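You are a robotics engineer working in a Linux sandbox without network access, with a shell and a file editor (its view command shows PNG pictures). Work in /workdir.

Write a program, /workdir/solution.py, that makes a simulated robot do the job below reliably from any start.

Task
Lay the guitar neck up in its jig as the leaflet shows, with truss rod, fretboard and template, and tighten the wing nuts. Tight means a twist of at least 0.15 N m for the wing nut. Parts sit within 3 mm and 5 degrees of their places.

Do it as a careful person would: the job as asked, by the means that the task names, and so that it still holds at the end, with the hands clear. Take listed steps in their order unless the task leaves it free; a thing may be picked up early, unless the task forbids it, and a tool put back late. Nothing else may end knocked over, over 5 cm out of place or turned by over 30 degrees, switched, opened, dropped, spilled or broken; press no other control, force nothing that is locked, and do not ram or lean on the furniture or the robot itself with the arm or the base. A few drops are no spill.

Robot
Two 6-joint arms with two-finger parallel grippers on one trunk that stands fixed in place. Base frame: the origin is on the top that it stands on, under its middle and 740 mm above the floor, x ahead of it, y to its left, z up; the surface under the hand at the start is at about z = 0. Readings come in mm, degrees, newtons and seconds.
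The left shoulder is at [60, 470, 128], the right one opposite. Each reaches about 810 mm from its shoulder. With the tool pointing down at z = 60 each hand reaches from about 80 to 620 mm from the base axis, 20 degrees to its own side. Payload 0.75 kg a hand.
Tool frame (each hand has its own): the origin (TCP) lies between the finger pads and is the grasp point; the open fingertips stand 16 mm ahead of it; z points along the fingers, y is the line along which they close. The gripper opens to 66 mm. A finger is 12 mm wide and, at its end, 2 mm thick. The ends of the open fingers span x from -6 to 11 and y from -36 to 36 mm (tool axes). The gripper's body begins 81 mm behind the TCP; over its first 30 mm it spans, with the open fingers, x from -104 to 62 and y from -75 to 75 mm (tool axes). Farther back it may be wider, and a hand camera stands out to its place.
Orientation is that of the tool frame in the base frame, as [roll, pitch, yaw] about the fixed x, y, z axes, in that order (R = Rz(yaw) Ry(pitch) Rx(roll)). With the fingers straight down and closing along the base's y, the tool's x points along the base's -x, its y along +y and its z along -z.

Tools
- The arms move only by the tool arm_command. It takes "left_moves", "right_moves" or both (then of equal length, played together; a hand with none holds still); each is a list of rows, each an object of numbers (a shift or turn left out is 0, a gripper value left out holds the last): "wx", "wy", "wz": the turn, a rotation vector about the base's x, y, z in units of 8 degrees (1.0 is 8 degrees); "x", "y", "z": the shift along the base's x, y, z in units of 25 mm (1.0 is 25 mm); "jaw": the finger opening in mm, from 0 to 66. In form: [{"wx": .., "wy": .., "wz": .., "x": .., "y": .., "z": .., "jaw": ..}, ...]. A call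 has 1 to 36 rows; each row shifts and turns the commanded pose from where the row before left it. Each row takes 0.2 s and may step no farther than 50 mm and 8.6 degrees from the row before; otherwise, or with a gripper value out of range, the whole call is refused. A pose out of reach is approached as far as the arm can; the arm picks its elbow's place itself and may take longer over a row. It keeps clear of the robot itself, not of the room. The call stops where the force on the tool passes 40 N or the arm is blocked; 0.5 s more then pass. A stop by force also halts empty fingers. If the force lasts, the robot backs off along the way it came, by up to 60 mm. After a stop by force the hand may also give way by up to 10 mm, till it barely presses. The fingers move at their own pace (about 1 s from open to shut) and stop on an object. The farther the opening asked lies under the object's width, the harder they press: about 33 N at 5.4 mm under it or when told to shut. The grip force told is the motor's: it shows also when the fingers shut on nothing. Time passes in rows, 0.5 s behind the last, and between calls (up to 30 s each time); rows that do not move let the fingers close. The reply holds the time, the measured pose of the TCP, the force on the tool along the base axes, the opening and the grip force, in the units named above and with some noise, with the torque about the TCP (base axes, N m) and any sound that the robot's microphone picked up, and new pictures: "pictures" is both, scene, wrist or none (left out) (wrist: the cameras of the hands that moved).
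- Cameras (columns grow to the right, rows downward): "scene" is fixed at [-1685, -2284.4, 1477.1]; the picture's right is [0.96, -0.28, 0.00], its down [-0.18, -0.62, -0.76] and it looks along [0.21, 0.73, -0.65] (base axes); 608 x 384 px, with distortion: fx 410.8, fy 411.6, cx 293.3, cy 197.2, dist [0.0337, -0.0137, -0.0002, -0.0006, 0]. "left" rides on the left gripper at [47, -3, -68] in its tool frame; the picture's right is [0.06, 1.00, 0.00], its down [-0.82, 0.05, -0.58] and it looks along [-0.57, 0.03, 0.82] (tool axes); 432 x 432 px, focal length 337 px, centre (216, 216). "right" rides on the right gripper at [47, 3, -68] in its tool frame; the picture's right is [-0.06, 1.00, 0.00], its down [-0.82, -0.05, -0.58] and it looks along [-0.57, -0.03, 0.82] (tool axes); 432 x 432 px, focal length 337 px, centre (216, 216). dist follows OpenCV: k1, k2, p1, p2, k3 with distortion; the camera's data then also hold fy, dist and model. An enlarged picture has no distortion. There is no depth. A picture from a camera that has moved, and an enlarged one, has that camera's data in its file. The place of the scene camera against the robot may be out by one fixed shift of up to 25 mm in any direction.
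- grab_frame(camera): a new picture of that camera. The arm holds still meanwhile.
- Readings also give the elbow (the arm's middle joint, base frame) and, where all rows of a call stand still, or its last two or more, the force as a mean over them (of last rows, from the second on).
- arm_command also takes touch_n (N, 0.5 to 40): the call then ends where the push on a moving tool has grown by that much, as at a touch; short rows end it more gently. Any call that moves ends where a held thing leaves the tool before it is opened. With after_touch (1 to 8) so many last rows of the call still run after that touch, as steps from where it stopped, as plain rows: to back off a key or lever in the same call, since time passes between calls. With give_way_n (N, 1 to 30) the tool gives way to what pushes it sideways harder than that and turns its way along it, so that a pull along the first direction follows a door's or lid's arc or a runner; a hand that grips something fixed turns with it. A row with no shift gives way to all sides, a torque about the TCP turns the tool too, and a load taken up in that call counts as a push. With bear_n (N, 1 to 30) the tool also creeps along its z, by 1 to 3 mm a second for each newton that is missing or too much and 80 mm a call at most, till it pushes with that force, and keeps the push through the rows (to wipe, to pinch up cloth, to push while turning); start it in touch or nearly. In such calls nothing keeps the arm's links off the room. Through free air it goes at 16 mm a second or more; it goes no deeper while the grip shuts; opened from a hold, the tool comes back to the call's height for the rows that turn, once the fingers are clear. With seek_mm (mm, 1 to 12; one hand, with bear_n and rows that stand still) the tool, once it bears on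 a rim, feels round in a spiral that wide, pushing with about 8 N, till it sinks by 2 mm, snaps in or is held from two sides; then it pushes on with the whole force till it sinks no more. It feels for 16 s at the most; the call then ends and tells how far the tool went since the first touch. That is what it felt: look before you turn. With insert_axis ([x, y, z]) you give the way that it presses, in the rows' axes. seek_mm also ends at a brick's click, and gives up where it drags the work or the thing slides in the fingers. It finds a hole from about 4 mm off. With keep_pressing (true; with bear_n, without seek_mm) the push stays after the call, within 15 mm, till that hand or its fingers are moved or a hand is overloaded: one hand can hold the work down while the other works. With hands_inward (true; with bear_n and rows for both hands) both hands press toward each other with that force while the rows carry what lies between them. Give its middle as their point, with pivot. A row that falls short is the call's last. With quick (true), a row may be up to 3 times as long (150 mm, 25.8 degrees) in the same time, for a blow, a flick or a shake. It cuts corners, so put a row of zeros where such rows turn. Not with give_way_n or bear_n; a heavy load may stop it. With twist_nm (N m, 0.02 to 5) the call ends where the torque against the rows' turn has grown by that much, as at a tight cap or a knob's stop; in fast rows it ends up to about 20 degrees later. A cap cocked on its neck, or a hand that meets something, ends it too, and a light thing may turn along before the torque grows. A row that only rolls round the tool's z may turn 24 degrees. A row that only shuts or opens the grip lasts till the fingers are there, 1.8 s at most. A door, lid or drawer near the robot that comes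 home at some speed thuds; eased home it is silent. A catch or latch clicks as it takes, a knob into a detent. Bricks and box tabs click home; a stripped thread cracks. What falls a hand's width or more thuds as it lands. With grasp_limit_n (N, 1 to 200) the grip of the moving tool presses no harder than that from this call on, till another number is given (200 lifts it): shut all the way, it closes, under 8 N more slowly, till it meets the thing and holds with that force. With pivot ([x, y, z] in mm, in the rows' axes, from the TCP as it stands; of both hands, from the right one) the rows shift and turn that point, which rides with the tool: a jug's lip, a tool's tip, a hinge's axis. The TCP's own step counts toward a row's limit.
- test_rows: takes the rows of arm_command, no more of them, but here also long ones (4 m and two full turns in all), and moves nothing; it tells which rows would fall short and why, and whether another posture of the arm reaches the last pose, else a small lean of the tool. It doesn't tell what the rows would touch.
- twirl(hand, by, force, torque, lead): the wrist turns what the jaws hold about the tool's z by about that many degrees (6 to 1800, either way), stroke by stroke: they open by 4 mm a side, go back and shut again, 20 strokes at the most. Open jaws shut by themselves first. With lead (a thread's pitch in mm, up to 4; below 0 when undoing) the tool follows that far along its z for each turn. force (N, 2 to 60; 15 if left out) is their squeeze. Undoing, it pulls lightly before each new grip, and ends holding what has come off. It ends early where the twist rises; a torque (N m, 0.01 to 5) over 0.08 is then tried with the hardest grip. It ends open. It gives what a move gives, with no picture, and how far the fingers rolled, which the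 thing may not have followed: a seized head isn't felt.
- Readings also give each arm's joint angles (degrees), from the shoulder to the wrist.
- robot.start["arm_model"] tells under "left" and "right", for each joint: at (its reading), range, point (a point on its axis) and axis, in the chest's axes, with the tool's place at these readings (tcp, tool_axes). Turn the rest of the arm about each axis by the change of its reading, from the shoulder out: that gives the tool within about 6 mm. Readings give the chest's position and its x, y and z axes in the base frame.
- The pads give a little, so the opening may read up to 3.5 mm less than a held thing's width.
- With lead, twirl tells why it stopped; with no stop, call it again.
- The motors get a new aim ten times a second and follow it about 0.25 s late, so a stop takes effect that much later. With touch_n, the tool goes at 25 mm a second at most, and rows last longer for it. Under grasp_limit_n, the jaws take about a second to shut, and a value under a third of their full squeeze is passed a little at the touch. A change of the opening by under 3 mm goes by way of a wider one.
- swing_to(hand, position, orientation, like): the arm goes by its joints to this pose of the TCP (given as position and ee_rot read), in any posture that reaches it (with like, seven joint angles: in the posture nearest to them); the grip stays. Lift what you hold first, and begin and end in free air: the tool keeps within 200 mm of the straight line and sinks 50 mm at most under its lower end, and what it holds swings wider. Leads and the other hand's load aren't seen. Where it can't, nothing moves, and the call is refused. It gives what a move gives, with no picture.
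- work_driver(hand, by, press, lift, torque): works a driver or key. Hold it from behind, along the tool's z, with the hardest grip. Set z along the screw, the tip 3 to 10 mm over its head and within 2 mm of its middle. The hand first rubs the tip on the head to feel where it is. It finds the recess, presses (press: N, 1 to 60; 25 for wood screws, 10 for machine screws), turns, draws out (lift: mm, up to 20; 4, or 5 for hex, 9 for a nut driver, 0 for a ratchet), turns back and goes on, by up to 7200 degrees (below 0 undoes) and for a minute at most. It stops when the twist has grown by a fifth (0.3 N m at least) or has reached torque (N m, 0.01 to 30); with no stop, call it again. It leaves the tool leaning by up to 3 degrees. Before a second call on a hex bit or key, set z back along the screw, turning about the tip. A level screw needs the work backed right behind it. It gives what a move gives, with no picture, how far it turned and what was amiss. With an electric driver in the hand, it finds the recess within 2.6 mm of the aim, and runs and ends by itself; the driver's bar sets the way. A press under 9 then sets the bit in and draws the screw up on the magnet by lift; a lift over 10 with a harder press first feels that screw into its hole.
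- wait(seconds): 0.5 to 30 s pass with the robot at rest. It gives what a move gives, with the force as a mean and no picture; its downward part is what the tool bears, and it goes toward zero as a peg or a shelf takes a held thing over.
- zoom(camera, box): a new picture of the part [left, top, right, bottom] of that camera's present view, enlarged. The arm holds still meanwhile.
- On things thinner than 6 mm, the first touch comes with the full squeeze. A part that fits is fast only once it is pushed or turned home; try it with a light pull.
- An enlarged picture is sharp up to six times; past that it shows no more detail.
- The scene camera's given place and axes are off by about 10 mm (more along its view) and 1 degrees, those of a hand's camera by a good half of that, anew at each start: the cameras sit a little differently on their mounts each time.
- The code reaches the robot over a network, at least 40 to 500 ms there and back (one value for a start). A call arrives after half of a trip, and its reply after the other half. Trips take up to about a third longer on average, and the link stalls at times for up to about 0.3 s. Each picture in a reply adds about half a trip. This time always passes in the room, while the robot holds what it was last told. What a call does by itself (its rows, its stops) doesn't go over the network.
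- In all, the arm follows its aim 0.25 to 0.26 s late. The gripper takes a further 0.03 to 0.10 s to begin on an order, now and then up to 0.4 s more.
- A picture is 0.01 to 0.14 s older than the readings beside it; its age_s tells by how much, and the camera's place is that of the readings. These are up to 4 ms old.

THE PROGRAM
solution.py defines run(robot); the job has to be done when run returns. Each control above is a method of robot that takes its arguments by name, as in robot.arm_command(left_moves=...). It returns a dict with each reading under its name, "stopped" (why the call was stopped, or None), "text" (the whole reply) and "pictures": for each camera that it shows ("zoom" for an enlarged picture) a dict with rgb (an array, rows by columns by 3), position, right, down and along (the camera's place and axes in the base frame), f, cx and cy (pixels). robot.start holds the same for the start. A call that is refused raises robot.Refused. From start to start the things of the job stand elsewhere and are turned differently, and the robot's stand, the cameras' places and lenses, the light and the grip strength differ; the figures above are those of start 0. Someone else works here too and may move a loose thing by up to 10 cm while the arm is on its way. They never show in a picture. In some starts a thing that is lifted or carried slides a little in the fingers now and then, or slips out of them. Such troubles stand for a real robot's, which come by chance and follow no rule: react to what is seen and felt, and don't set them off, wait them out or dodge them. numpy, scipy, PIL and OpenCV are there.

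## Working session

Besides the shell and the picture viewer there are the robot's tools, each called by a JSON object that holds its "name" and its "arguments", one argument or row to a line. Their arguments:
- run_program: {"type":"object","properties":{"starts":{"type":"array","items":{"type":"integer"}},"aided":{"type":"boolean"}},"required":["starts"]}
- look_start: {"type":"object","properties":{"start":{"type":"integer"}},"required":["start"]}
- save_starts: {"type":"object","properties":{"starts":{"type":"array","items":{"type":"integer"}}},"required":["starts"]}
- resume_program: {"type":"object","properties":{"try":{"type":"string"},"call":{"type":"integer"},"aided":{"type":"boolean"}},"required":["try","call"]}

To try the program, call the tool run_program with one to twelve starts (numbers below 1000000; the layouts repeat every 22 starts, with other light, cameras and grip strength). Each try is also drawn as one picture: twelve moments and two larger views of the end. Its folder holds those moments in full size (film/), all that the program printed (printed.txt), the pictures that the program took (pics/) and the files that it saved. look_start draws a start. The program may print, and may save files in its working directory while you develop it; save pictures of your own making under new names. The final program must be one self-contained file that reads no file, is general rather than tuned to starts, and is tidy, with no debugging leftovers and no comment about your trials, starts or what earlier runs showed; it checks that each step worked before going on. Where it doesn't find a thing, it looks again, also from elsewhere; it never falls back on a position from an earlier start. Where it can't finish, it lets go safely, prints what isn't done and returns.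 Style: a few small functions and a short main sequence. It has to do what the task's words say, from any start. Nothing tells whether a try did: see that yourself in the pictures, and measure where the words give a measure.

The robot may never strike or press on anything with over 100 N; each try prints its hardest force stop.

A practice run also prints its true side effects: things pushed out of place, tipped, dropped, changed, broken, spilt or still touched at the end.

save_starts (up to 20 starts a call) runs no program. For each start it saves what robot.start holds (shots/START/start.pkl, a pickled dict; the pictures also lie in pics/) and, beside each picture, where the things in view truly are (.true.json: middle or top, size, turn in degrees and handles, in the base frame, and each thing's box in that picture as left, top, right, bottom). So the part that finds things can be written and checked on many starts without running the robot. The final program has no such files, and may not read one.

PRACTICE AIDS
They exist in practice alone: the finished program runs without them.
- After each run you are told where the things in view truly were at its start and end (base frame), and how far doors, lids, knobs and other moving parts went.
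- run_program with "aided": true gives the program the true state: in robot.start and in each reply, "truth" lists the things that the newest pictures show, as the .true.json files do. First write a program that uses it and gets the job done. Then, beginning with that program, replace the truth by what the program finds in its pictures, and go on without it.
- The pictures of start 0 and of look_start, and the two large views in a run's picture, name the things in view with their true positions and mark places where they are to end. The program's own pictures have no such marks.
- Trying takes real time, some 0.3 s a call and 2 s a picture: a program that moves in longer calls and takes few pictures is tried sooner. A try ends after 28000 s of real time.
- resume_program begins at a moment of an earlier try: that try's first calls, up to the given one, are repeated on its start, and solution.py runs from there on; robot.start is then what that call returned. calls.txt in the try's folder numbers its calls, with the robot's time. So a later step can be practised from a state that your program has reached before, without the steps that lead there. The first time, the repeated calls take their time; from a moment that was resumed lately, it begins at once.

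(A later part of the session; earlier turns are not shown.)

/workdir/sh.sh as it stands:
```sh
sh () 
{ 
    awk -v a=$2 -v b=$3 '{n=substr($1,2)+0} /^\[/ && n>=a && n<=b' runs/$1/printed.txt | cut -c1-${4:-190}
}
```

```bash
cd /workdir && . ./sh.sh; sh 024_start17 200 335 200 | grep -vE "search|guesses|jaw|lift|relook"
```

```text
[200 368s] look right jig:1.00 neck:1.00 bar 0:1.00 block:1.00 pin 0:1.00 pin 1:0.80
[200 368s]     TRUE block [335.0, -457.0, 9.0] yaw -113.0 tilt 0 z [0.0, 18.0] est (335.7,-456.6,-0.1 yaw 67.12 tilt 0.01)
[202 372s] settle right [-0.09 -0.1  -0.39 -0.27  0.08  0.08] lag [-0.4   0.07 -0.18 -0.24  0.18 -0.25]
[203 373s] lower 14.0 tool [ 315.4  -445.61   42.09] give [-0.62  1.39 -0.56  0.16  0.16 -0.04] F [0.8, -0.5, 2.0] M [0.03, 0.08, 0.05] w 24.4
[203 373s] close in True [ 1.32 -1.07 -0.37  0.21  0.27 -0.11]
[205 376s] TAKEN pin 0
[209 382s] look right pin 0:0.56 pin 0 in hand moved [-0.8   0.05 -0.42  0.05  0.21 -0.  ]
[209 382s] look right pin 0:0.57 pin 0 in hand moved [-3.56  0.14  6.3   1.12  1.69 -0.1 ]
[209 382s]     TRUE pin 0 [197.0, -2.0, 49.0] yaw 1.0 tilt 1 z [36.0, 62.0] est (198.7,-1.0,35.7 yaw 0.45 tilt 0.77)
[210 385s] settle right [ 1.65  0.39  5.11  0.55 -0.38 -0.16] lag [-0.31  0.7  -0.24 -0.02  0.24 -0.4 ]
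[211 386s] lower 8.9 tool [199.33  -0.55  32.64] give [-0.28 -0.05  2.91  0.1  -0.    0.  ] F [0.1, -1.8, 6.3] M [-0.12, 0.01, 0.06] w 4.6
[214 392s] SET DOWN pin 0 (197.9,-0.7,0.0 yaw 0.15 tilt 0.00) wanted (200.0,0.0,0.0 yaw 0.00 tilt 0.00)
[215 392s] look right pin 0:1.00
[215 392s]     TRUE pin 0 [196.0, -2.0, 13.0] yaw 1.0 tilt 0 z [0.0, 26.0] est (197.8,-1.3,0.0 yaw 0.15 tilt 0.00)
[215 392s] plan pin 0 (197.8,-1.3,0.0 yaw 0.15 tilt 0.00) ('left', 6, '(-1.0,0.0,33.5 yaw 180.00 tilt 0.00)', '(386.7,265.5,29.3 yaw 119.73 tilt 0.06)')
[218 397s] look left pin 0:1.00
[218 397s]     TRUE pin 0 [196.0, -2.0, 13.0] yaw 1.0 tilt 0 z [0.0, 26.0] est (196.2,-0.4,0.0 yaw 0.20 tilt 0.00)
[221 401s] look left pin 0:1.00
[221 401s]     TRUE pin 0 [196.0, -2.0, 13.0] yaw 1.0 tilt 0 z [0.0, 26.0] est (196.4,-0.5,0.0 yaw 0.28 tilt 0.01)
[225 409s] settle left [-0.58 -0.37 -1.02  0.26  0.05  0.06] lag [-0.44  0.39  0.12 -0.13 -0.1  -0.55]
[226 411s] lower 35.0 tool [194.44  -0.16  16.79] give [-0.72  0.05  3.8  -0.02 -0.12  0.18] F [1.0, -2.1, 12.4] M [0.35, -0.05, 0.01] w 25.0
[226 411s] found at left [0.   0.   0.24 0.   0.   0.  ]
[227 412s] lower -2.3 tool [194.31   0.05  16.58] give [-0.82  0.14  1.5  -0.02 -0.12  0.18] F [-0.4, 4.1, 8.1] M [0.08, -0.07, 0.0] w 24.7
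[228 412s] look left pin 0:1.00
[228 412s]     TRUE pin 0 [196.0, -2.0, 13.0] yaw 1.0 tilt 0 z [0.0, 26.0] est (196.2,-0.5,-0.0 yaw 0.32 tilt 0.01)
[228 412s] close in True [ 0.96  0.5   0.16  0.21 -0.01 -0.13]
[231 418s] settle left [-0.37 -0.31  0.64 -0.02  0.15 -0.08] lag [-0.37  0.16  0.45 -0.13 -0.07 -0.34]
[232 420s] lower 13.0 tool [194.32  -1.51  33.42] give [-0.97 -1.29 -0.67  0.11 -0.04  0.13] F [0.3, -0.5, 2.1] M [0.1, -0.03, -0.07] w 24.3
[232 420s] close in True [ 0.85 -0.98 -0.06 -0.09 -0.11  0.07]
[234 423s] TAKEN pin 0
[238 428s] look left jig:0.90 neck:1.00 rod:1.00 board:0.84 pin 0:0.29 pin 0 in hand moved [-0.02 -0.   -0.01  0.   -0.   -0.  ]
[238 428s] look left jig:0.90 neck:1.00 rod:1.00 board:0.84 pin 0:0.50 pin 0 in hand moved [-0.81  0.01  0.61 -0.13  0.58  0.  ]
[238 428s]     TRUE pin 0 [385.0, 264.0, 79.0] yaw 120.0 tilt 0 z [66.0, 92.0] est (388.2,263.8,64.9 yaw 119.58 tilt 0.74)
[241 431s] look right jig:0.12 neck:0.93 rod:0.74 board:1.00 pin 0:1.00 pin 0 in hand moved [ 1.33  0.01 -0.1  -0.11  0.21  0.  ]
[241 431s]     TRUE pin 0 [385.0, 264.0, 78.0] yaw 120.0 tilt 0 z [65.0, 91.0] est (387.6,264.9,65.0 yaw 119.59 tilt 0.98)
[242 431s] look left jig:1.00 neck:1.00 rod:0.44 pin 0:0.42 pin 0 in hand moved [-0.83 -0.08 -0.55  0.36 -1.27 -0.02]
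[242 431s] look left jig:1.00 neck:1.00 rod:0.44 pin 0:0.54 pin 0 in hand moved [ 0.03  0.07 -2.69  1.1   2.12 -0.12]
[242 431s]     TRUE pin 0 [385.0, 264.0, 78.0] yaw 120.0 tilt 0 z [65.0, 91.0] est (387.3,264.9,64.2 yaw 119.71 tilt 0.27)
[246 441s] settle left [ 1.15  0.98  0.52 -0.07  0.06 -0.18] lag [-0.3   0.24  0.24 -0.11 -0.08 -0.23]
[247 441s] look left jig:0.93 neck:1.00 board:0.66 pin 0:0.72 pin 0 in hand moved [-0.05  0.03 -0.02 -0.09  0.1  -0.  ]
[247 441s]     TRUE pin 0 [383.0, 264.0, 60.0] yaw 120.0 tilt 1 z [47.0, 73.0] est (385.3,264.6,46.7 yaw 120.02 tilt 0.22)
[248 441s] look right jig:0.32 neck:0.89 rod:0.94 board:1.00 pin 0:1.00 pin 0 in hand moved [ 0.15  0.   -0.01 -0.05  0.37  0.  ]
[248 441s]     TRUE pin 0 [383.0, 264.0, 60.0] yaw 120.0 tilt 1 z [47.0, 73.0] est (385.3,264.8,46.7 yaw 120.02 tilt 0.49)
[249 441s] look left jig:1.00 neck:1.00 pin 0:0.46 pin 0 in hand moved [-0.13  0.03 -0.05  0.07 -0.11 -0.01]
[249 441s] look left jig:1.00 neck:1.00 pin 0 in hand moved [-0.02  0.   -0.   -0.    0.01  0.  ]
[249 441s]     TRUE pin 0 [382.0, 264.0, 60.0] yaw 120.0 tilt 1 z [47.0, 73.0] est (384.9,264.5,46.4 yaw 120.07 tilt 0.32)
[251 447s] settle left [ 0.27 -0.19  1.16 -0.19  0.14 -0.3 ] lag [-0.44  0.22  0.06 -0.15  0.24 -0.4 ]
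[252 448s] lower 6.8 tool [387.23 263.94  68.78] give [-0.06 -0.23  0.18 -0.12 -0.29  0.2 ] F [1.9, -0.3, 3.3] M [0.05, 0.05, -0.08] w 4.4
[253 450s] lower 5.5 tool [387.51 263.94  63.46] give [ 0.26 -0.14  0.37  0.04 -0.17  0.3 ] F [2.0, 0.0, 4.1] M [0.04, 0.07, -0.02] w 4.4
[253 450s] INSERT pin 0 True [0.24 0.07 0.69 0.24 0.1  0.37]
[258 456s] look left jig:0.78 neck:0.97 rod:1.00 board:0.73 pin 0:0.74
[258 456s]     TRUE pin 0 [384.0, 265.0, 43.0] yaw 120.0 tilt 0 z [30.0, 56.0] est (387.0,265.8,29.5 yaw 119.70 tilt 0.82)
[258 456s] found at pin 0 [-0.06  0.07  0.07 -0.64  0.59  0.01]
[258 456s] SEATED pin 0 True [ 0.14  0.28  0.03 -0.01  0.    0.  ]
[258 456s] CHECKPOINT pin 0 cpu 79
[258 456s] plan pin 1 (356.0,-465.0,8.9 yaw 67.12 tilt 0.02) ('right', 6, '(1.0,0.0,33.5 yaw 0.00 tilt 0.00)', '(354.9,-119.1,29.4 yaw 119.69 tilt 0.06)')
[261 461s] look right jig:0.76 neck:1.00 rod:1.00 board:1.00 template:1.00 bar 0:1.00 block:1.00
[261 461s]     TRUE block [333.0, -456.0, 9.0] yaw -113.0 tilt 0 z [0.0, 18.0] est (333.6,-455.5,-0.1 yaw 67.18 tilt 0.01)
[264 465s] look right jig:1.00 neck:1.00 block:1.00 pin 1:1.00
[264 465s]     TRUE block [333.0, -456.0, 9.0] yaw -113.0 tilt 0 z [0.0, 18.0] est (333.7,-455.4,-0.2 yaw 67.09 tilt 0.02)
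[267 470s] settle right [-0.76 -0.12 -0.92 -0.06 -0.07 -0.19] lag [-0.39  0.39 -0.22 -0.13  0.18 -0.39]
[268 472s] lower 14.5 tool [ 353.97 -461.99   42.32] give [-0.99  1.04  0.21  0.07  0.13  0.09] F [0.4, -0.4, 3.2] M [-0.05, 0.04, 0.01] w 24.4
[268 472s] close in True [ 0.75 -1.    0.05  0.17  0.01  0.16]
[270 476s] TAKEN pin 1
[274 480s] look right jig:0.73 neck:1.00 rod:0.27 bar 1:1.00 pin 1:0.61 pin 1 in hand moved [-0.29 -0.05 -0.24 -0.    0.04 -0.  ]
[274 480s]     TRUE pin 1 [352.0, -120.0, 77.0] yaw 120.0 tilt 0 z [64.0, 90.0] est (353.7,-119.5,62.9 yaw 119.76 tilt 0.32)
[275 482s] settle right [ 0.9   0.66  2.28  0.18 -0.22 -0.11] lag [-0.38  0.53  0.03 -0.08  0.09 -0.5 ]
[276 482s] look right jig:0.67 neck:1.00 rod:0.51 bar 1:1.00 pin 1:0.58 pin 1 in hand moved [ 0.1  -0.02 -0.08 -0.05 -0.01  0.  ]
[276 482s] look right jig:0.67 neck:1.00 rod:0.51 bar 1:1.00 pin 1:1.00 pin 1 in hand moved [ 0.41 -0.15 -0.75 -0.63 -0.04  0.01]
[276 482s]     TRUE pin 1 [352.0, -121.0, 58.0] yaw 120.0 tilt 0 z [45.0, 71.0] est (353.8,-120.4,45.0 yaw 119.82 tilt 0.94)
[277 482s] look right jig:0.11 neck:0.75 rod:1.00 pin 1:0.69 pin 1 in hand moved [-1.51  0.01  3.78 -0.99 -0.25  0.03]
[277 482s]     TRUE pin 1 [352.0, -121.0, 57.0] yaw 120.0 tilt 0 z [44.0, 70.0] est (352.9,-119.2,40.8 yaw 119.80 tilt 2.00)
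[279 488s] settle right [ 0.42 -0.15 -0.36  0.08  0.03 -0.03] lag [-0.28  0.54  0.06 -0.12 -0.14 -0.24]
[280 489s] lower 8.4 tool [ 351.91 -119.65   72.58] give [-1.27 -0.41  1.45 -0.07  0.08  0.01] F [1.4, 0.8, 5.3] M [-0.1, 0.04, 0.05] w 4.5
[281 490s] lower 4.6 tool [ 352.31 -119.15   72.49] give [-0.87  0.09  6.01  0.11 -0.05  0.01] F [-1.9, -1.3, 12.0] M [-0.25, 0.14, 0.03] w 4.5
[281 490s] INSERT pin 1 False [-0.21 -1.18  6.76  0.07  0.06  0.02]
[283 492s] look right jig:0.84 neck:1.00 rod:1.00 bar 1:1.00 pin 1:1.00 pin 1 in hand moved [-0.04  0.17 -0.08 -0.25 -0.21  0.  ]
[283 492s]     TRUE pin 1 [351.0, -123.0, 77.0] yaw 120.0 tilt 2 z [64.0, 90.0] est (352.1,-120.9,59.9 yaw 119.67 tilt 0.43)
[286 495s] look left jig:0.24 neck:0.66 rod:1.00 template:0.23 pin 1:1.00 pin 1 in hand moved [ 3.31 -0.11 -4.22  0.19  1.62 -0.01]
[286 495s]     TRUE pin 1 [351.0, -123.0, 78.0] yaw 120.0 tilt 2 z [65.0, 91.0] est (353.6,-123.7,64.1 yaw 119.65 tilt 1.54)
[287 495s] look right jig:0.60 neck:1.00 rod:0.91 pin 1:0.31 pin 1 in hand moved [-0.18  0.02  0.04  0.02  0.03 -0.  ]
[287 495s] look right jig:0.60 neck:1.00 rod:0.91 pin 1:0.69 pin 1 in hand moved [-2.97  0.14  3.56 -1.1  -0.57  0.05]
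[287 495s]     TRUE pin 1 [351.0, -122.0, 78.0] yaw 120.0 tilt 2 z [65.0, 92.0] est (352.6,-120.7,62.3 yaw 119.64 tilt 1.38)
[288 500s] settle right [ 0.84  0.96 -0.84  0.08 -0.02 -0.24] lag [-0.28  0.31  0.26 -0.15 -0.02 -0.46]
[289 500s] look right jig:0.78 neck:1.00 rod:0.97 bar 1:1.00 pin 1:1.00 pin 1 in hand moved [ 0.13  0.03 -0.13 -0.17  0.12  0.  ]
[289 500s]     TRUE pin 1 [352.0, -122.0, 64.0] yaw 120.0 tilt 3 z [51.0, 77.0] est (353.4,-120.4,47.7 yaw 119.97 tilt 0.28)
[290 500s] look left jig:0.25 neck:0.66 rod:1.00 template:0.14 pin 1:0.89 pin 1 in hand moved [ 0.55  0.17 -3.13  0.03  2.41 -0.11]
[290 500s]     TRUE pin 1 [352.0, -122.0, 64.0] yaw 120.0 tilt 3 z [50.0, 77.0] est (353.4,-121.1,50.8 yaw 119.97 tilt 2.62)
[291 500s] look right jig:0.10 neck:0.77 rod:0.88 pin 1:0.60 pin 1 in hand moved [ 0.73 -0.08  0.43 -0.27  0.66  0.22]
[291 500s]     TRUE pin 1 [351.0, -123.0, 63.0] yaw 120.0 tilt 3 z [50.0, 76.0] est (353.6,-121.8,50.0 yaw 119.76 tilt 3.33)
[296 511s] settle right [ 1.64 -1.43  0.35  0.23  0.07  0.07] lag [-0.19  0.28  0.25 -0.32 -0.06 -0.2 ]
[297 513s] lower 7.6 tool [ 351.75 -118.05   72.52] give [-0.79  1.32  4.68  0.16 -0.12 -0.05] F [0.6, -0.3, 11.3] M [-0.26, 0.08, -0.01] w 4.5
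[298 521s] NOTE arm_command stopped in row 2 (right hand): it sank and bears again, or is held from two sides; the commanded pose is now the measured one the right tool went since the first touch: [1.
[298 521s] SOUGHT tool [ 353.27 -120.22   61.75] give [0. 0. 0. 0. 0. 0.] F [1.4, 0.7, 2.5] M [-0.18, 0.01, -0.03] w 4.5
[298 521s] INSERT pin 1 True [-0.87  0.39 -0.36  0.86  1.76 -0.42]
[303 528s] look right jig:1.00 neck:0.70 rod:1.00 pin 1:1.00
[303 528s]     TRUE pin 1 [354.0, -120.0, 43.0] yaw 116.0 tilt 0 z [30.0, 56.0] est (354.9,-119.2,29.7 yaw 119.66 tilt 0.87)
[303 528s] found at pin 1 [ 0.03  0.09  0.43 -0.65 -0.68 -0.06]
[303 528s] SEATED pin 1 True [-0.43  0.48  0.06 -0.02 -0.   -0.  ]
[303 528s] CHECKPOINT pin 1 cpu 92
[303 528s] plan bar 0 (509.6,-156.6,-0.0 yaw 84.40 tilt 0.00) ('right', 24, '(-0.0,-1.0,20.5 yaw -90.00 tilt 0.00)', '(215.0,0.0,31.8 yaw 180.00 tilt 55.00)')
[306 538s] look right board:1.00 template:1.00 bar 0:1.00
[306 538s]     TRUE bar 0 [508.0, -157.0, 8.0] yaw -95.0 tilt 0 z [0.0, 16.0] est (509.5,-156.6,-0.0 yaw 84.54 tilt 0.00)
[309 542s] look right board:1.00 bar 0:1.00
[309 542s]     TRUE bar 0 [508.0, -157.0, 8.0] yaw -95.0 tilt 0 z [0.0, 16.0] est (509.5,-156.9,-0.1 yaw 84.48 tilt 0.01)
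[312 547s] settle right [-0.19  0.43  0.43 -0.25  0.27  0.02] lag [-0.35  0.68 -0.18 -0.19  0.22 -0.5 ]
[313 548s] lower 16.2 tool [ 509.02 -158.6    20.82] give [-1.49 -1.35 -0.13  0.04 -0.02 -0.02] F [-1.4, -1.0, 1.1] M [-0.09, 0.02, 0.1] w 41.7
[313 548s] close in True [-1.23  1.68  0.4   0.17  0.15 -0.05]
[315 552s] TAKEN bar 0
[320 560s] NOTE arm_command None right hand out of reach, approached as far as the arm can: row 4 (row 4: the arm would meet the robot's body; short by 9.0 mm and 0.0 degrees)
[324 565s] look right jig:0.72 neck:0.98 rod:1.00 board:0.64 bar 1:1.00 pin 1:1.00
[326 567s] look right jig:0.80 neck:0.94 rod:1.00 board:0.56 bar 1:1.00 pin 1:1.00
[328 569s] look right jig:0.90 neck:0.94 rod:1.00 board:0.57 bar 1:1.00
[328 569s] FIT BEST bar 0 True
[332 579s] FIT BEST bar 0 True
[332 579s] FOUND AGAIN bar 0 (210.5,2.8,-0.5 yaw -0.40 tilt 0.37) TRUE bar 0 [209.0, 2.0, 8.0] yaw 0.0 tilt 0 z [0.0, 16.0] est (210.5,2.8,-0.5 yaw -0.40 tilt 0.37)
[332 579s] plan bar 0 (210.5,2.8,-0.5 yaw -0.40 tilt 0.37) ('left', 24, '(-0.0,-1.0,20.5 yaw -90.00 tilt 0.00)', '(215.0,0.0,31.8 yaw 90.00 tilt 55.00)')
[334 598s] look left jig:0.75 neck:1.00 bar 1:1.00 bar 0:1.00
[334 598s]     TRUE bar 0 [209.0, 2.0, 8.0] yaw 0.0 tilt 0 z [0.0, 16.0] est (210.4,2.4,-0.6 yaw -0.36 tilt 0.37)
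```

```bash
cd /workdir && wc -l src/* && cat build.sh && cat src/a_geometry.py src/b_shapes.py
```

```text
  142 src/a_geometry.py
  265 src/b_shapes.py
  264 src/c_vision.py
  185 src/d_world.py
  265 src/e_arm.py
  164 src/f_find.py
  182 src/g_take.py
  226 src/h_place.py
   92 src/i_nuts.py
   59 src/j_main.py
 1844 total
#!/bin/bash
# usage: build.sh [extra dev files]
cd /workdir; python3 - "$@" <<'P'
import glob,sys
parts=[open(f).read().strip('\n') for f in sorted(glob.glob('src/[a-z]_*.py'))+sys.argv[1:]]
open('solution.py','w').write('\n\n\n'.join(parts)+'\n')
P
python3 -m py_compile solution.py && wc -l solution.py
"""Lays a guitar neck up in its jig.

The hand cameras match edge models of the parts. One Kalman filter holds the places of the parts, on the bench
or in a hand, together with the errors of the arms' readings and of the cameras' mounts. Lengths are in mm.
"""
import copy
from collections import namedtuple
from contextlib import suppress
from itertools import product

import cv2
import numpy as np
from scipy.linalg import block_diag, eigvalsh
from scipy.spatial import ConvexHull
from scipy.spatial.transform import Rotation

inv, norm = np.linalg.inv, np.linalg.norm
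SIDE = {'left': 1, 'right': -1}
OTHER = {'left': 'right', 'right': 'left'}


class Trouble(Exception):
    """A step cannot be finished."""


class Mishap(Exception):
    """A part is not where or how it should be; the step is worth another try."""


class Slipped(Mishap):
    """A part is no longer in the fingers as it was taken."""


def expect(condition, complaint):
    if not condition:
        raise Mishap(complaint)


# ---------------------------------------------------------------- poses and kinematics

def rot(axes, degrees):
    return Rotation.from_euler(axes, degrees, degrees=True).as_matrix()


def pose(position, turn=np.eye(3)):
    T = np.eye(4)
    T[:3, :3], T[:3, 3] = turn, position
    return T


def flat(x, y, z, yaw=0):
    return pose([x, y, z], rot('z', yaw))


def raised(T, height):
    return flat(0, 0, height) @ T


def yaw_of(T):
    return np.degrees(np.arctan2(T[1, 0], T[0, 0]))


def tilt_of(T):
    return np.degrees(np.arccos(np.clip(T[2, 2], -1, 1)))


def apply(T, points):
    return np.asarray(points, float) @ T[:3, :3].T + T[:3, 3]


def moved(T, twist):
    """T shifted by twist[:3] and turned about its own origin by the rotation vector twist[3:]."""
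    return pose(T[:3, 3] + twist[:3], cv2.Rodrigues(np.array(twist[3:6], float))[0] @ T[:3, :3])


def twist_to(T, start):
    return np.r_[T[:3, 3] - start[:3, 3], Rotation.from_matrix(T[:3, :3] @ start[:3, :3].T).as_rotvec()]


def lever(A, B):
    """Turns a twist about the origin of A into the same twist about the origin of B."""
    L = np.eye(6)
    L[:3, 3:] = np.cross(np.eye(3), B[:3, 3] - A[:3, 3]).T
    return L


def spread(shift, turn):
    """Standard deviations of a twist, from mm and degrees."""
    return np.r_[np.broadcast_to(shift, 3), np.radians(np.broadcast_to(turn, 3))]


DOWN = pose([0, 0, 0], np.diag([-1., 1, -1]))
JOINTS = [0, 1, 3, 4, 5, 6]


class Chain:
    """Kinematics of one arm, in degrees."""

    def __init__(self, start, hand):
        model, chest = start['arm_model'][hand], np.array(start['chest position'])
        self.home, self.limits, self.points, axes = (np.array(model[key], float)[JOINTS]
                                                     for key in ('at', 'range', 'point', 'axis'))
        self.points += chest
        self.axes = axes / norm(axes, axis=1, keepdims=True)
        self.tool = pose(model['tcp'] + chest, Rotation.from_matrix(np.transpose(model['tool_axes'])).as_matrix())

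    def forward(self, q):
        """The tool's pose and its twist per degree of each joint."""
        T, axes, points = np.eye(4), [], []
        for axis, point, angle in zip(self.axes, self.points, np.radians(q - self.home)):
            axes.append(T[:3, :3] @ axis)
            points.append(apply(T, point))
            R = cv2.Rodrigues(axis * angle)[0]
            T = T @ pose(point - R @ point, R)
        T = T @ self.tool
        return T, np.radians(np.hstack([np.cross(axes, T[:3, 3] - points), axes]).T)

    def guess(self, T):
        q = np.r_[self.home[0], 15, 90, 0, 75, 0]
        now, then = (X[:3, 3] - 200 * X[:3, 2] - self.points[0] for X in (self.tool, T))
        q[0] += np.degrees(np.arctan2(np.cross(now, then) @ self.axes[0], now[:2] @ then[:2]))
        F, J = self.forward(q)
        q[5] = yaw_of(inv(F) @ T) * np.sign(J[3:, 5] @ F[:3, 2])
        return q

    def inverse(self, T, seed=None):
        """Joint angles for a pose, and by how many mm they miss it."""
        q = self.guess(T) if seed is None else np.array(seed, float)
        weights = np.r_[1, 1, 1, 200, 200, 200]
        for _ in range(30):
            F, J = self.forward(q)
            miss, J = twist_to(T, F) * weights, J * weights[:, None]
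            if norm(miss) < .01:
                break
            step = np.linalg.solve(J.T @ J + .01 * np.eye(6), J.T @ miss)
            q += step * min(1, 20 / abs(step).max())
            q[:5] = np.clip(q[:5], *self.limits[:5].T)
        if seed is None:
            q[5] = (q[5] + 180) % 360 - 180
        return q, norm(miss)


# ---------------------------------------------------------------- what the parts look like

# Mean and spread of log(red / green), log(blue / green) and log brightness, all against the bench.
COLOURS = dict(
    bench=([0, 0, 0], [.04, .04, .25]), wood=([.2, -.2, 0], [.035, .045, .25]),
    pine=([.255, -.31, -.05], [.035, .055, .25]), maple=([.13, -.13, .33], [.04, .05, .17]),
    red=([.62, -.05, -.15], [.17, .08, .3]), teal=([-.2, .06, .08], [.06, .04, .25]),
    blue=([-.2, .5, -.33], [.18, .15, .3]), brown=([.22, -.05, -.45], [.06, .05, .22]),
    white=([.04, .04, .42], [.04, .04, .17]), orange=([.44, -.65, -.1], [.07, .14, .3]),
    brass=([.3, -.95, -.3], [.17, .45, .7]), steel=([0, .03, 0], [.08, .12, .8]),
    black=([.03, .03, -1.5], [.1, .12, .45]))
COLOUR = {name: k for k, name in enumerate(COLOURS)}
COLOUR_MEAN, COLOUR_SPREAD = np.float32(list(COLOURS.values())).transpose(1, 0, 2)
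SHINE = np.array([dict(steel=1, brass=.4).get(name, 0) for name in COLOURS])     # how far any edge may be theirs
RIM, CREASE, HOLE, ROUND = range(4)


def rectangle(x, y, length, width):
    return [(x + i * length / 2, y + j * width / 2) for i, j in ((-1, -1), (1, -1), (1, 1), (-1, 1))]


def circle(x, y, radius, corners=16):
    return [(x + radius * np.cos(a), y + radius * np.sin(a)) for a in np.arange(corners) * 2 * np.pi / corners]


class Shape:
    """Edge points, coloured spots and convex solids of a part. Its origin lies in its underside."""

    def __init__(self):
        self.edges = np.zeros((0, 14))    # point, outward, tangent, way to the opposite edge, colour, kind
        self.spots = np.zeros((0, 5))     # point, colour, weight (below 0: must not have that colour)
        self.solids = []

    def line(self, a, b, outward, colour, kind=RIM, depth=(0, 0, 0)):
        a, b = np.array(a, float), np.array(b, float)
        count = max(1, int(norm(b - a) / 1.5 - .77))
        rest = np.r_[outward, (b - a) / norm(b - a), depth, COLOUR[colour], kind]
        rows = np.c_[np.linspace(a, b, count + 2)[1:-1], np.tile(rest, (count, 1))]
        self.edges = np.vstack([self.edges, rows])

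    def outline(self, corners, z, colour, kind=RIM, depth=0, skip=(), frame=np.eye(3)):
        corners = np.c_[corners, np.full(len(corners), z)] @ frame.T
        for k, (a, b) in enumerate(zip(corners, np.roll(corners, -1, 0))):
            if k not in skip:
                outward = np.cross(b - a, frame[:, 2]) / norm(b - a) * (-1 if kind == HOLE else 1)
                self.line(a, b, outward, colour, kind, frame[:, 2] * depth)

    def solid(self, corners, low, high, frame=np.eye(3)):
        self.hull(np.array([(*corner, z) for corner in corners for z in (low, high)]) @ frame.T)

    def hull(self, points):
        self.solids.append(np.unique(ConvexHull(points).equations.round(5), axis=0))

    def slab(self, corners, low, high, colour, skip=()):
        """A flat piece that is told by its upper edges."""
        self.outline(corners, high, colour, CREASE, low - high, skip)

    def lump(self, corners, low, high, colour, skip=(), frame=np.eye(3)):
        """A piece that is told by its silhouette."""
        self.outline(corners, high, colour, RIM, low - high, skip, frame)
        self.outline(corners, low, colour, RIM, high - low, skip, frame)
        self.solid(corners, low, high, frame)

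    def cylinder(self, a, b, radius, colour):
        for side in (radius, -radius):
            self.line(a, b, (0, 0, 0), colour, ROUND, (side, 0, 0))

    def paint(self, points, colour, weight=1):
        self.spots = np.vstack([self.spots, [(*point, COLOUR[colour], weight) for point in points]])

    def paint_rims(self, colour, count, inside=3, outside=6, weight=1):
        """Spots just inside and outside the upper edges of that colour."""
        rows = self.edges[(self.edges[:, 12] == COLOUR[colour]) & (self.edges[:, 13] < HOLE) & (self.edges[:, 11] <= 0)]
        rows = rows[np.linspace(0, len(rows) - 1, count).astype(int)]
        self.paint(rows[:, :3] - inside * rows[:, 3:6], colour, weight)
        self.paint(rows[:, :3] + outside * rows[:, 3:6], colour, -.7 * weight)


JIG_TOP, NECK_THICK, HEAD_THICK, BOARD_THICK, BAR_THICK, BLOCK_THICK, REST_TOP = 17.8, 21.8, 15.8, 6, 16, 18, 12
STUD_TOP, PIN_LENGTH = 74.5, 26
STUDS = [(-205, 46), (-205, -46), (-5, 46), (-5, -46)]
PIN_HOLES = [(-302.5, 16), (82.5, -14)]
PEGS = [(165.5, 0), (243.5, 10)]
NECK_X, BOARD_X, TEMPLATE_X = 2.4, -93, 229.5
INLAYS = [(199, 222, 19, -14.9), (131.35, 151.7, 19.6, -15.6), (71.1, 89.6, 20.4, -17.2), (17.6, 34, 20.9, -17.7),
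          (-30.2, -15.5, 21.4, -18.2), (-92.2, -79.9, 21.9, -18.6), (-144.4, -134, 22.4, -19.5),
          (-174.3, -165.25, 22.6, -19), (-201.1, -193, 22.9, -19.4)]
TEMPLATE = [(-86, -23), (-74, -23.7), (-40, -35.8), (24, -18.6), (78.5, -1.2), (86.2, 10.6), (72, 23), (22, 24.8),
            (-28, 30.7), (-46, 34.2), (-64, 26.2), (-86, 23.2)]
WING = [(7, 2), (12, 5), (17, 13.5), (16.5, 18), (11.5, 18), (5, 10)]
HUB = (7.1, 9.9, 3.1)


def jig_shape():
    s = Shape()
    s.slab(rectangle(0, 0, 699.8, 124.4), 0, JIG_TOP - .8, 'wood')
    s.solid(rectangle(0, 0, 699.8, 124.4), 0, JIG_TOP)
    stops = [(338.5, 0, 15.6, 40), (-335.9, 0, 19.8, 40)]
    stops += [(x, y * side, 30, width) for x, y, width in ((-290.1, 37.3, 15.5), (100, 35.4, 18.8)) for side in (1, -1)]
    for stop in stops:
        s.lump(rectangle(*stop), JIG_TOP, JIG_TOP + 8.3, 'red')
    for x, y in STUDS:
        s.cylinder((x, y, JIG_TOP + 6), (x, y, STUD_TOP - 2), 3, 'steel')
        s.outline(circle(x, y, 2.8, 10), STUD_TOP - .6, 'steel', depth=-9)
        s.outline(circle(x, y, 7), JIG_TOP + 2, 'steel', depth=-2)
    s.paint_rims('wood', 70)
    s.paint_rims('red', 30, 5, 7, 2)
    return s


def neck_shape():
    s = Shape()
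    shaft = [(-327.5, -28.9), (142.5, -24.45), (142.5, 24.45), (-327.5, 28.9)]
    head = [(142.5, -24.45), (167.4, -42), (327.5, -42), (327.5, 42), (167.4, 42), (142.5, 24.45)]
    s.slab(shaft, 0, NECK_THICK, 'maple')
    s.slab(head, 0, HEAD_THICK, 'teal', skip=[5])
    s.solid(shaft, 0, NECK_THICK)
    s.solid(head, 0, HEAD_THICK)
    slot = [(-309.2, 5.3), (-282.1, 5.3), (-282.1, 3.65), (123.5, 3.65)]
    s.outline([(x, -y) for x, y in slot] + slot[::-1], NECK_THICK, 'maple', HOLE)
    for x, y in PIN_HOLES:
        s.outline(circle(x, y, 3.33), NECK_THICK, 'maple', HOLE)
    for x, y in PEGS:
        s.cylinder((x, y, HEAD_THICK + 1), (x, y, 25), 3, 'steel')
        s.outline(circle(x, y, 3, 10), 25, 'steel', depth=-9)
    s.paint_rims('maple', 50, 5)
    s.paint_rims('teal', 30, 5)
    return s


def rod_shape():
    s = Shape()
    s.lump(rectangle(12, 0, 404, 5.6), 0, 8.6, 'blue', skip=[3])
    s.outline(rectangle(0, 4.3, 5.6, 8.6), 214, 'blue', depth=-24, skip=[0, 2], frame=rot('xz', [90, 90]))
    s.cylinder((-213, 0, 4.5), (-191, 0, 4.5), 4.4, 'brass')
    s.outline(circle(0, 4.5, 4.4), -214, 'brass', depth=24, frame=rot('xz', [90, 90]))
    s.paint_rims('blue', 60, 2.8, 9)
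    s.paint([(x, 0, 8.6) for x in (-209, -202, -195)], 'bench', -5)
    s.paint([(x, 0, 8.6) for x in (-209, -202, -195, 220, 226)], 'blue', -3)
    s.paint([(x, 0, 8.6) for x in (-220, -226, 220, 226)], 'bench', 2)
    return s


def board_shape():
    s = Shape()
    corners = [(-232.5, -27), (232.5, -22.5), (232.5, 22.5), (-232.5, 27)]
    s.slab(corners, 0, BOARD_THICK, 'brown')
    s.solid(corners, 0, BOARD_THICK)
    for x, y in PIN_HOLES:
        s.outline(circle(x - BOARD_X, y, 3.32), BOARD_THICK, 'brown', HOLE)
    for start, end, base, tip in INLAYS:
        s.outline([(start, tip), (end, base), (start, base)], BOARD_THICK, 'white')
        s.paint([(start + (end - start) / 3, y, BOARD_THICK) for y in (7, 14)], 'white', 2)
    s.paint_rims('brown', 60)
    return s


def template_shape():
    s = Shape()
    s.slab(TEMPLATE, 0, BOARD_THICK, 'white')
    s.solid(TEMPLATE, 0, BOARD_THICK)
    for x, y in ((-64, 0), (14, 10)):
        s.outline(circle(x, y, 6.4), BOARD_THICK, 'red')
        s.paint([(*p, BOARD_THICK) for p in circle(x, y, 4.7, 4)], 'red', 2)
    s.paint_rims('white', 50)
    return s


def bar_shape():
    s = Shape()
    s.lump(rectangle(0, 0, 24, 116), 0, BAR_THICK, 'orange')
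    for y in (46, -46):
        s.outline(circle(0, y, 3.83), BAR_THICK, 'orange', HOLE)
    s.paint_rims('orange', 40, 4, 12)
    return s


def block_shape():
    s = Shape()
    s.slab(rectangle(0, 0, 32, 90), 0, BLOCK_THICK, 'pine')
    s.solid(rectangle(0, 0, 32, 90), 0, BLOCK_THICK)
    s.paint_rims('pine', 40, 4, 12)
    return s


def pin_shape(shown=PIN_LENGTH):
    """A pin, or that much of its lower end."""
    s = Shape()
    s.cylinder((0, 0, 1.5), (0, 0, shown - 1.5), 3, 'brass')
    s.outline(circle(0, 0, 2.8, 24), .9, 'brass', depth=20)
    if shown == PIN_LENGTH:
        s.outline(circle(0, 0, 2.8, 24), PIN_LENGTH - .9, 'brass', depth=-20)
        s.solid(circle(0, 0, 2.8, 8), .5, PIN_LENGTH - .5)
    else:
        s.paint([(0, 0, -7), (0, 0, -10)], 'brass', -1.5)
    s.paint([(0, 0, z) for z in range(2, shown, 2)], 'brass')
    s.paint([(*p, z) for p in circle(0, 0, 8, 6) for z in range(4, shown, 10)], 'brass', -.4)
    return s


def nut_shape():
    s = Shape()
    radius, height, bore = HUB
    s.lump(circle(0, 0, radius), 0, height, 'steel')
    s.outline(circle(0, 0, bore), height, 'steel', HOLE)
    for yaw in (0, 180):
        s.lump(WING, -1.75, 1.75, 'steel', skip=[len(WING) - 1], frame=rot('xz', [90, yaw]))
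    s.paint([(0, 0, height - 1)], 'black', 5)
    s.paint([(*p, height) for p in circle(0, 0, 5.5, 6)], 'steel', .5)
    s.paint([(x * side, 0, z) for x, z in ((10, 10), (13, 13), (14.5, 17)) for side in (1, -1)], 'steel')
    s.paint([(x, y * side, 8) for x, y in ((-14, 13), (0, 17), (14, 13)) for side in (1, -1)], 'steel', -1)
    s.paint([(26 * side, 0, 14) for side in (1, -1)], 'steel', -1)
    s.paint([(*p, 0) for p in circle(0, 0, 28, 8)], 'bench', .4)
    return s


def finger_shape(opening):
    """Both fingers in the tool's frame, with the edges that the hand's camera sees."""
    s = Shape()
    for side in (1, -1):
        ridge_tip, ridge, tip_near, tip_far, far, root = (np.array([x, (y + opening / 2) * side, z]) for x, y, z in (
            (7.4, 2.2, 17), (14.75, 17.5, -19), (6.45, 0, 17), (-2.35, 0, 17), (-19, 4.6, -29), (20, 6, -45)))
        s.line(ridge_tip, ridge, (0, 0, 1), 'black')
        s.line(tip_far, tip_near, (0, -side, 0), 'black')
        s.line(far, tip_far, (0, -side, 0), 'black')
        s.hull([ridge_tip, 2 * ridge - ridge_tip, tip_near, tip_far, 1.4 * far - .4 * tip_far, root])
    return s


SHAPES = dict(jig=jig_shape(), neck=neck_shape(), rod=rod_shape(), board=board_shape(), template=template_shape(),
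              bar=bar_shape(), block=block_shape(), pin=pin_shape(), nut=nut_shape())
HELD_PIN = pin_shape(14)        # higher up it mirrors the fingers


def kind_of(part):
    return part.split()[0]


def tipped(kind, middle, axes, angles):
    """The pose of a part that is tipped by these angles, against the spot under its point at the height middle."""
    T = pose([0, 0, 0], rot(axes, angles)) @ flat(0, 0, -middle)
    return raised(T, -apply(T, SHAPES[kind].edges[:, :3])[:, 2].min())


# How parts lie when they have fallen over, and how they may lean and still drop upright.
FALLEN = dict(nut=[tipped('nut', 10, 'zx', angles) for angles in ((18, 90), (-18, 90), (0, 120))],
              pin=[tipped('pin', 13, 'x', 90)], rod=[tipped('rod', 4.3, 'x', 90)], bar=[tipped('bar', 8, 'y', 90)])
LEANING = dict(nut=[tipped('nut', 0, 'x', angle) for angle in (10, 20, 30, 40)], pin=[],
               rod=[tipped('rod', 0, 'x', angle) for angle in (22, 158)], bar=[tipped('bar', 0, 'y', 42)])


def rests(part):
    """The ways in which a part can lie, upright first."""
    return [np.eye(4)] + FALLEN.get(kind_of(part), [])


def rest_of(part, T):
    return min(rests(part), key=lambda rest: tilt_of(T @ inv(rest)))


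def footing(part, T):
    """The frame under a part that lies at T, with its z up whichever way the part lies."""
    return T @ inv(rest_of(part, T))
```

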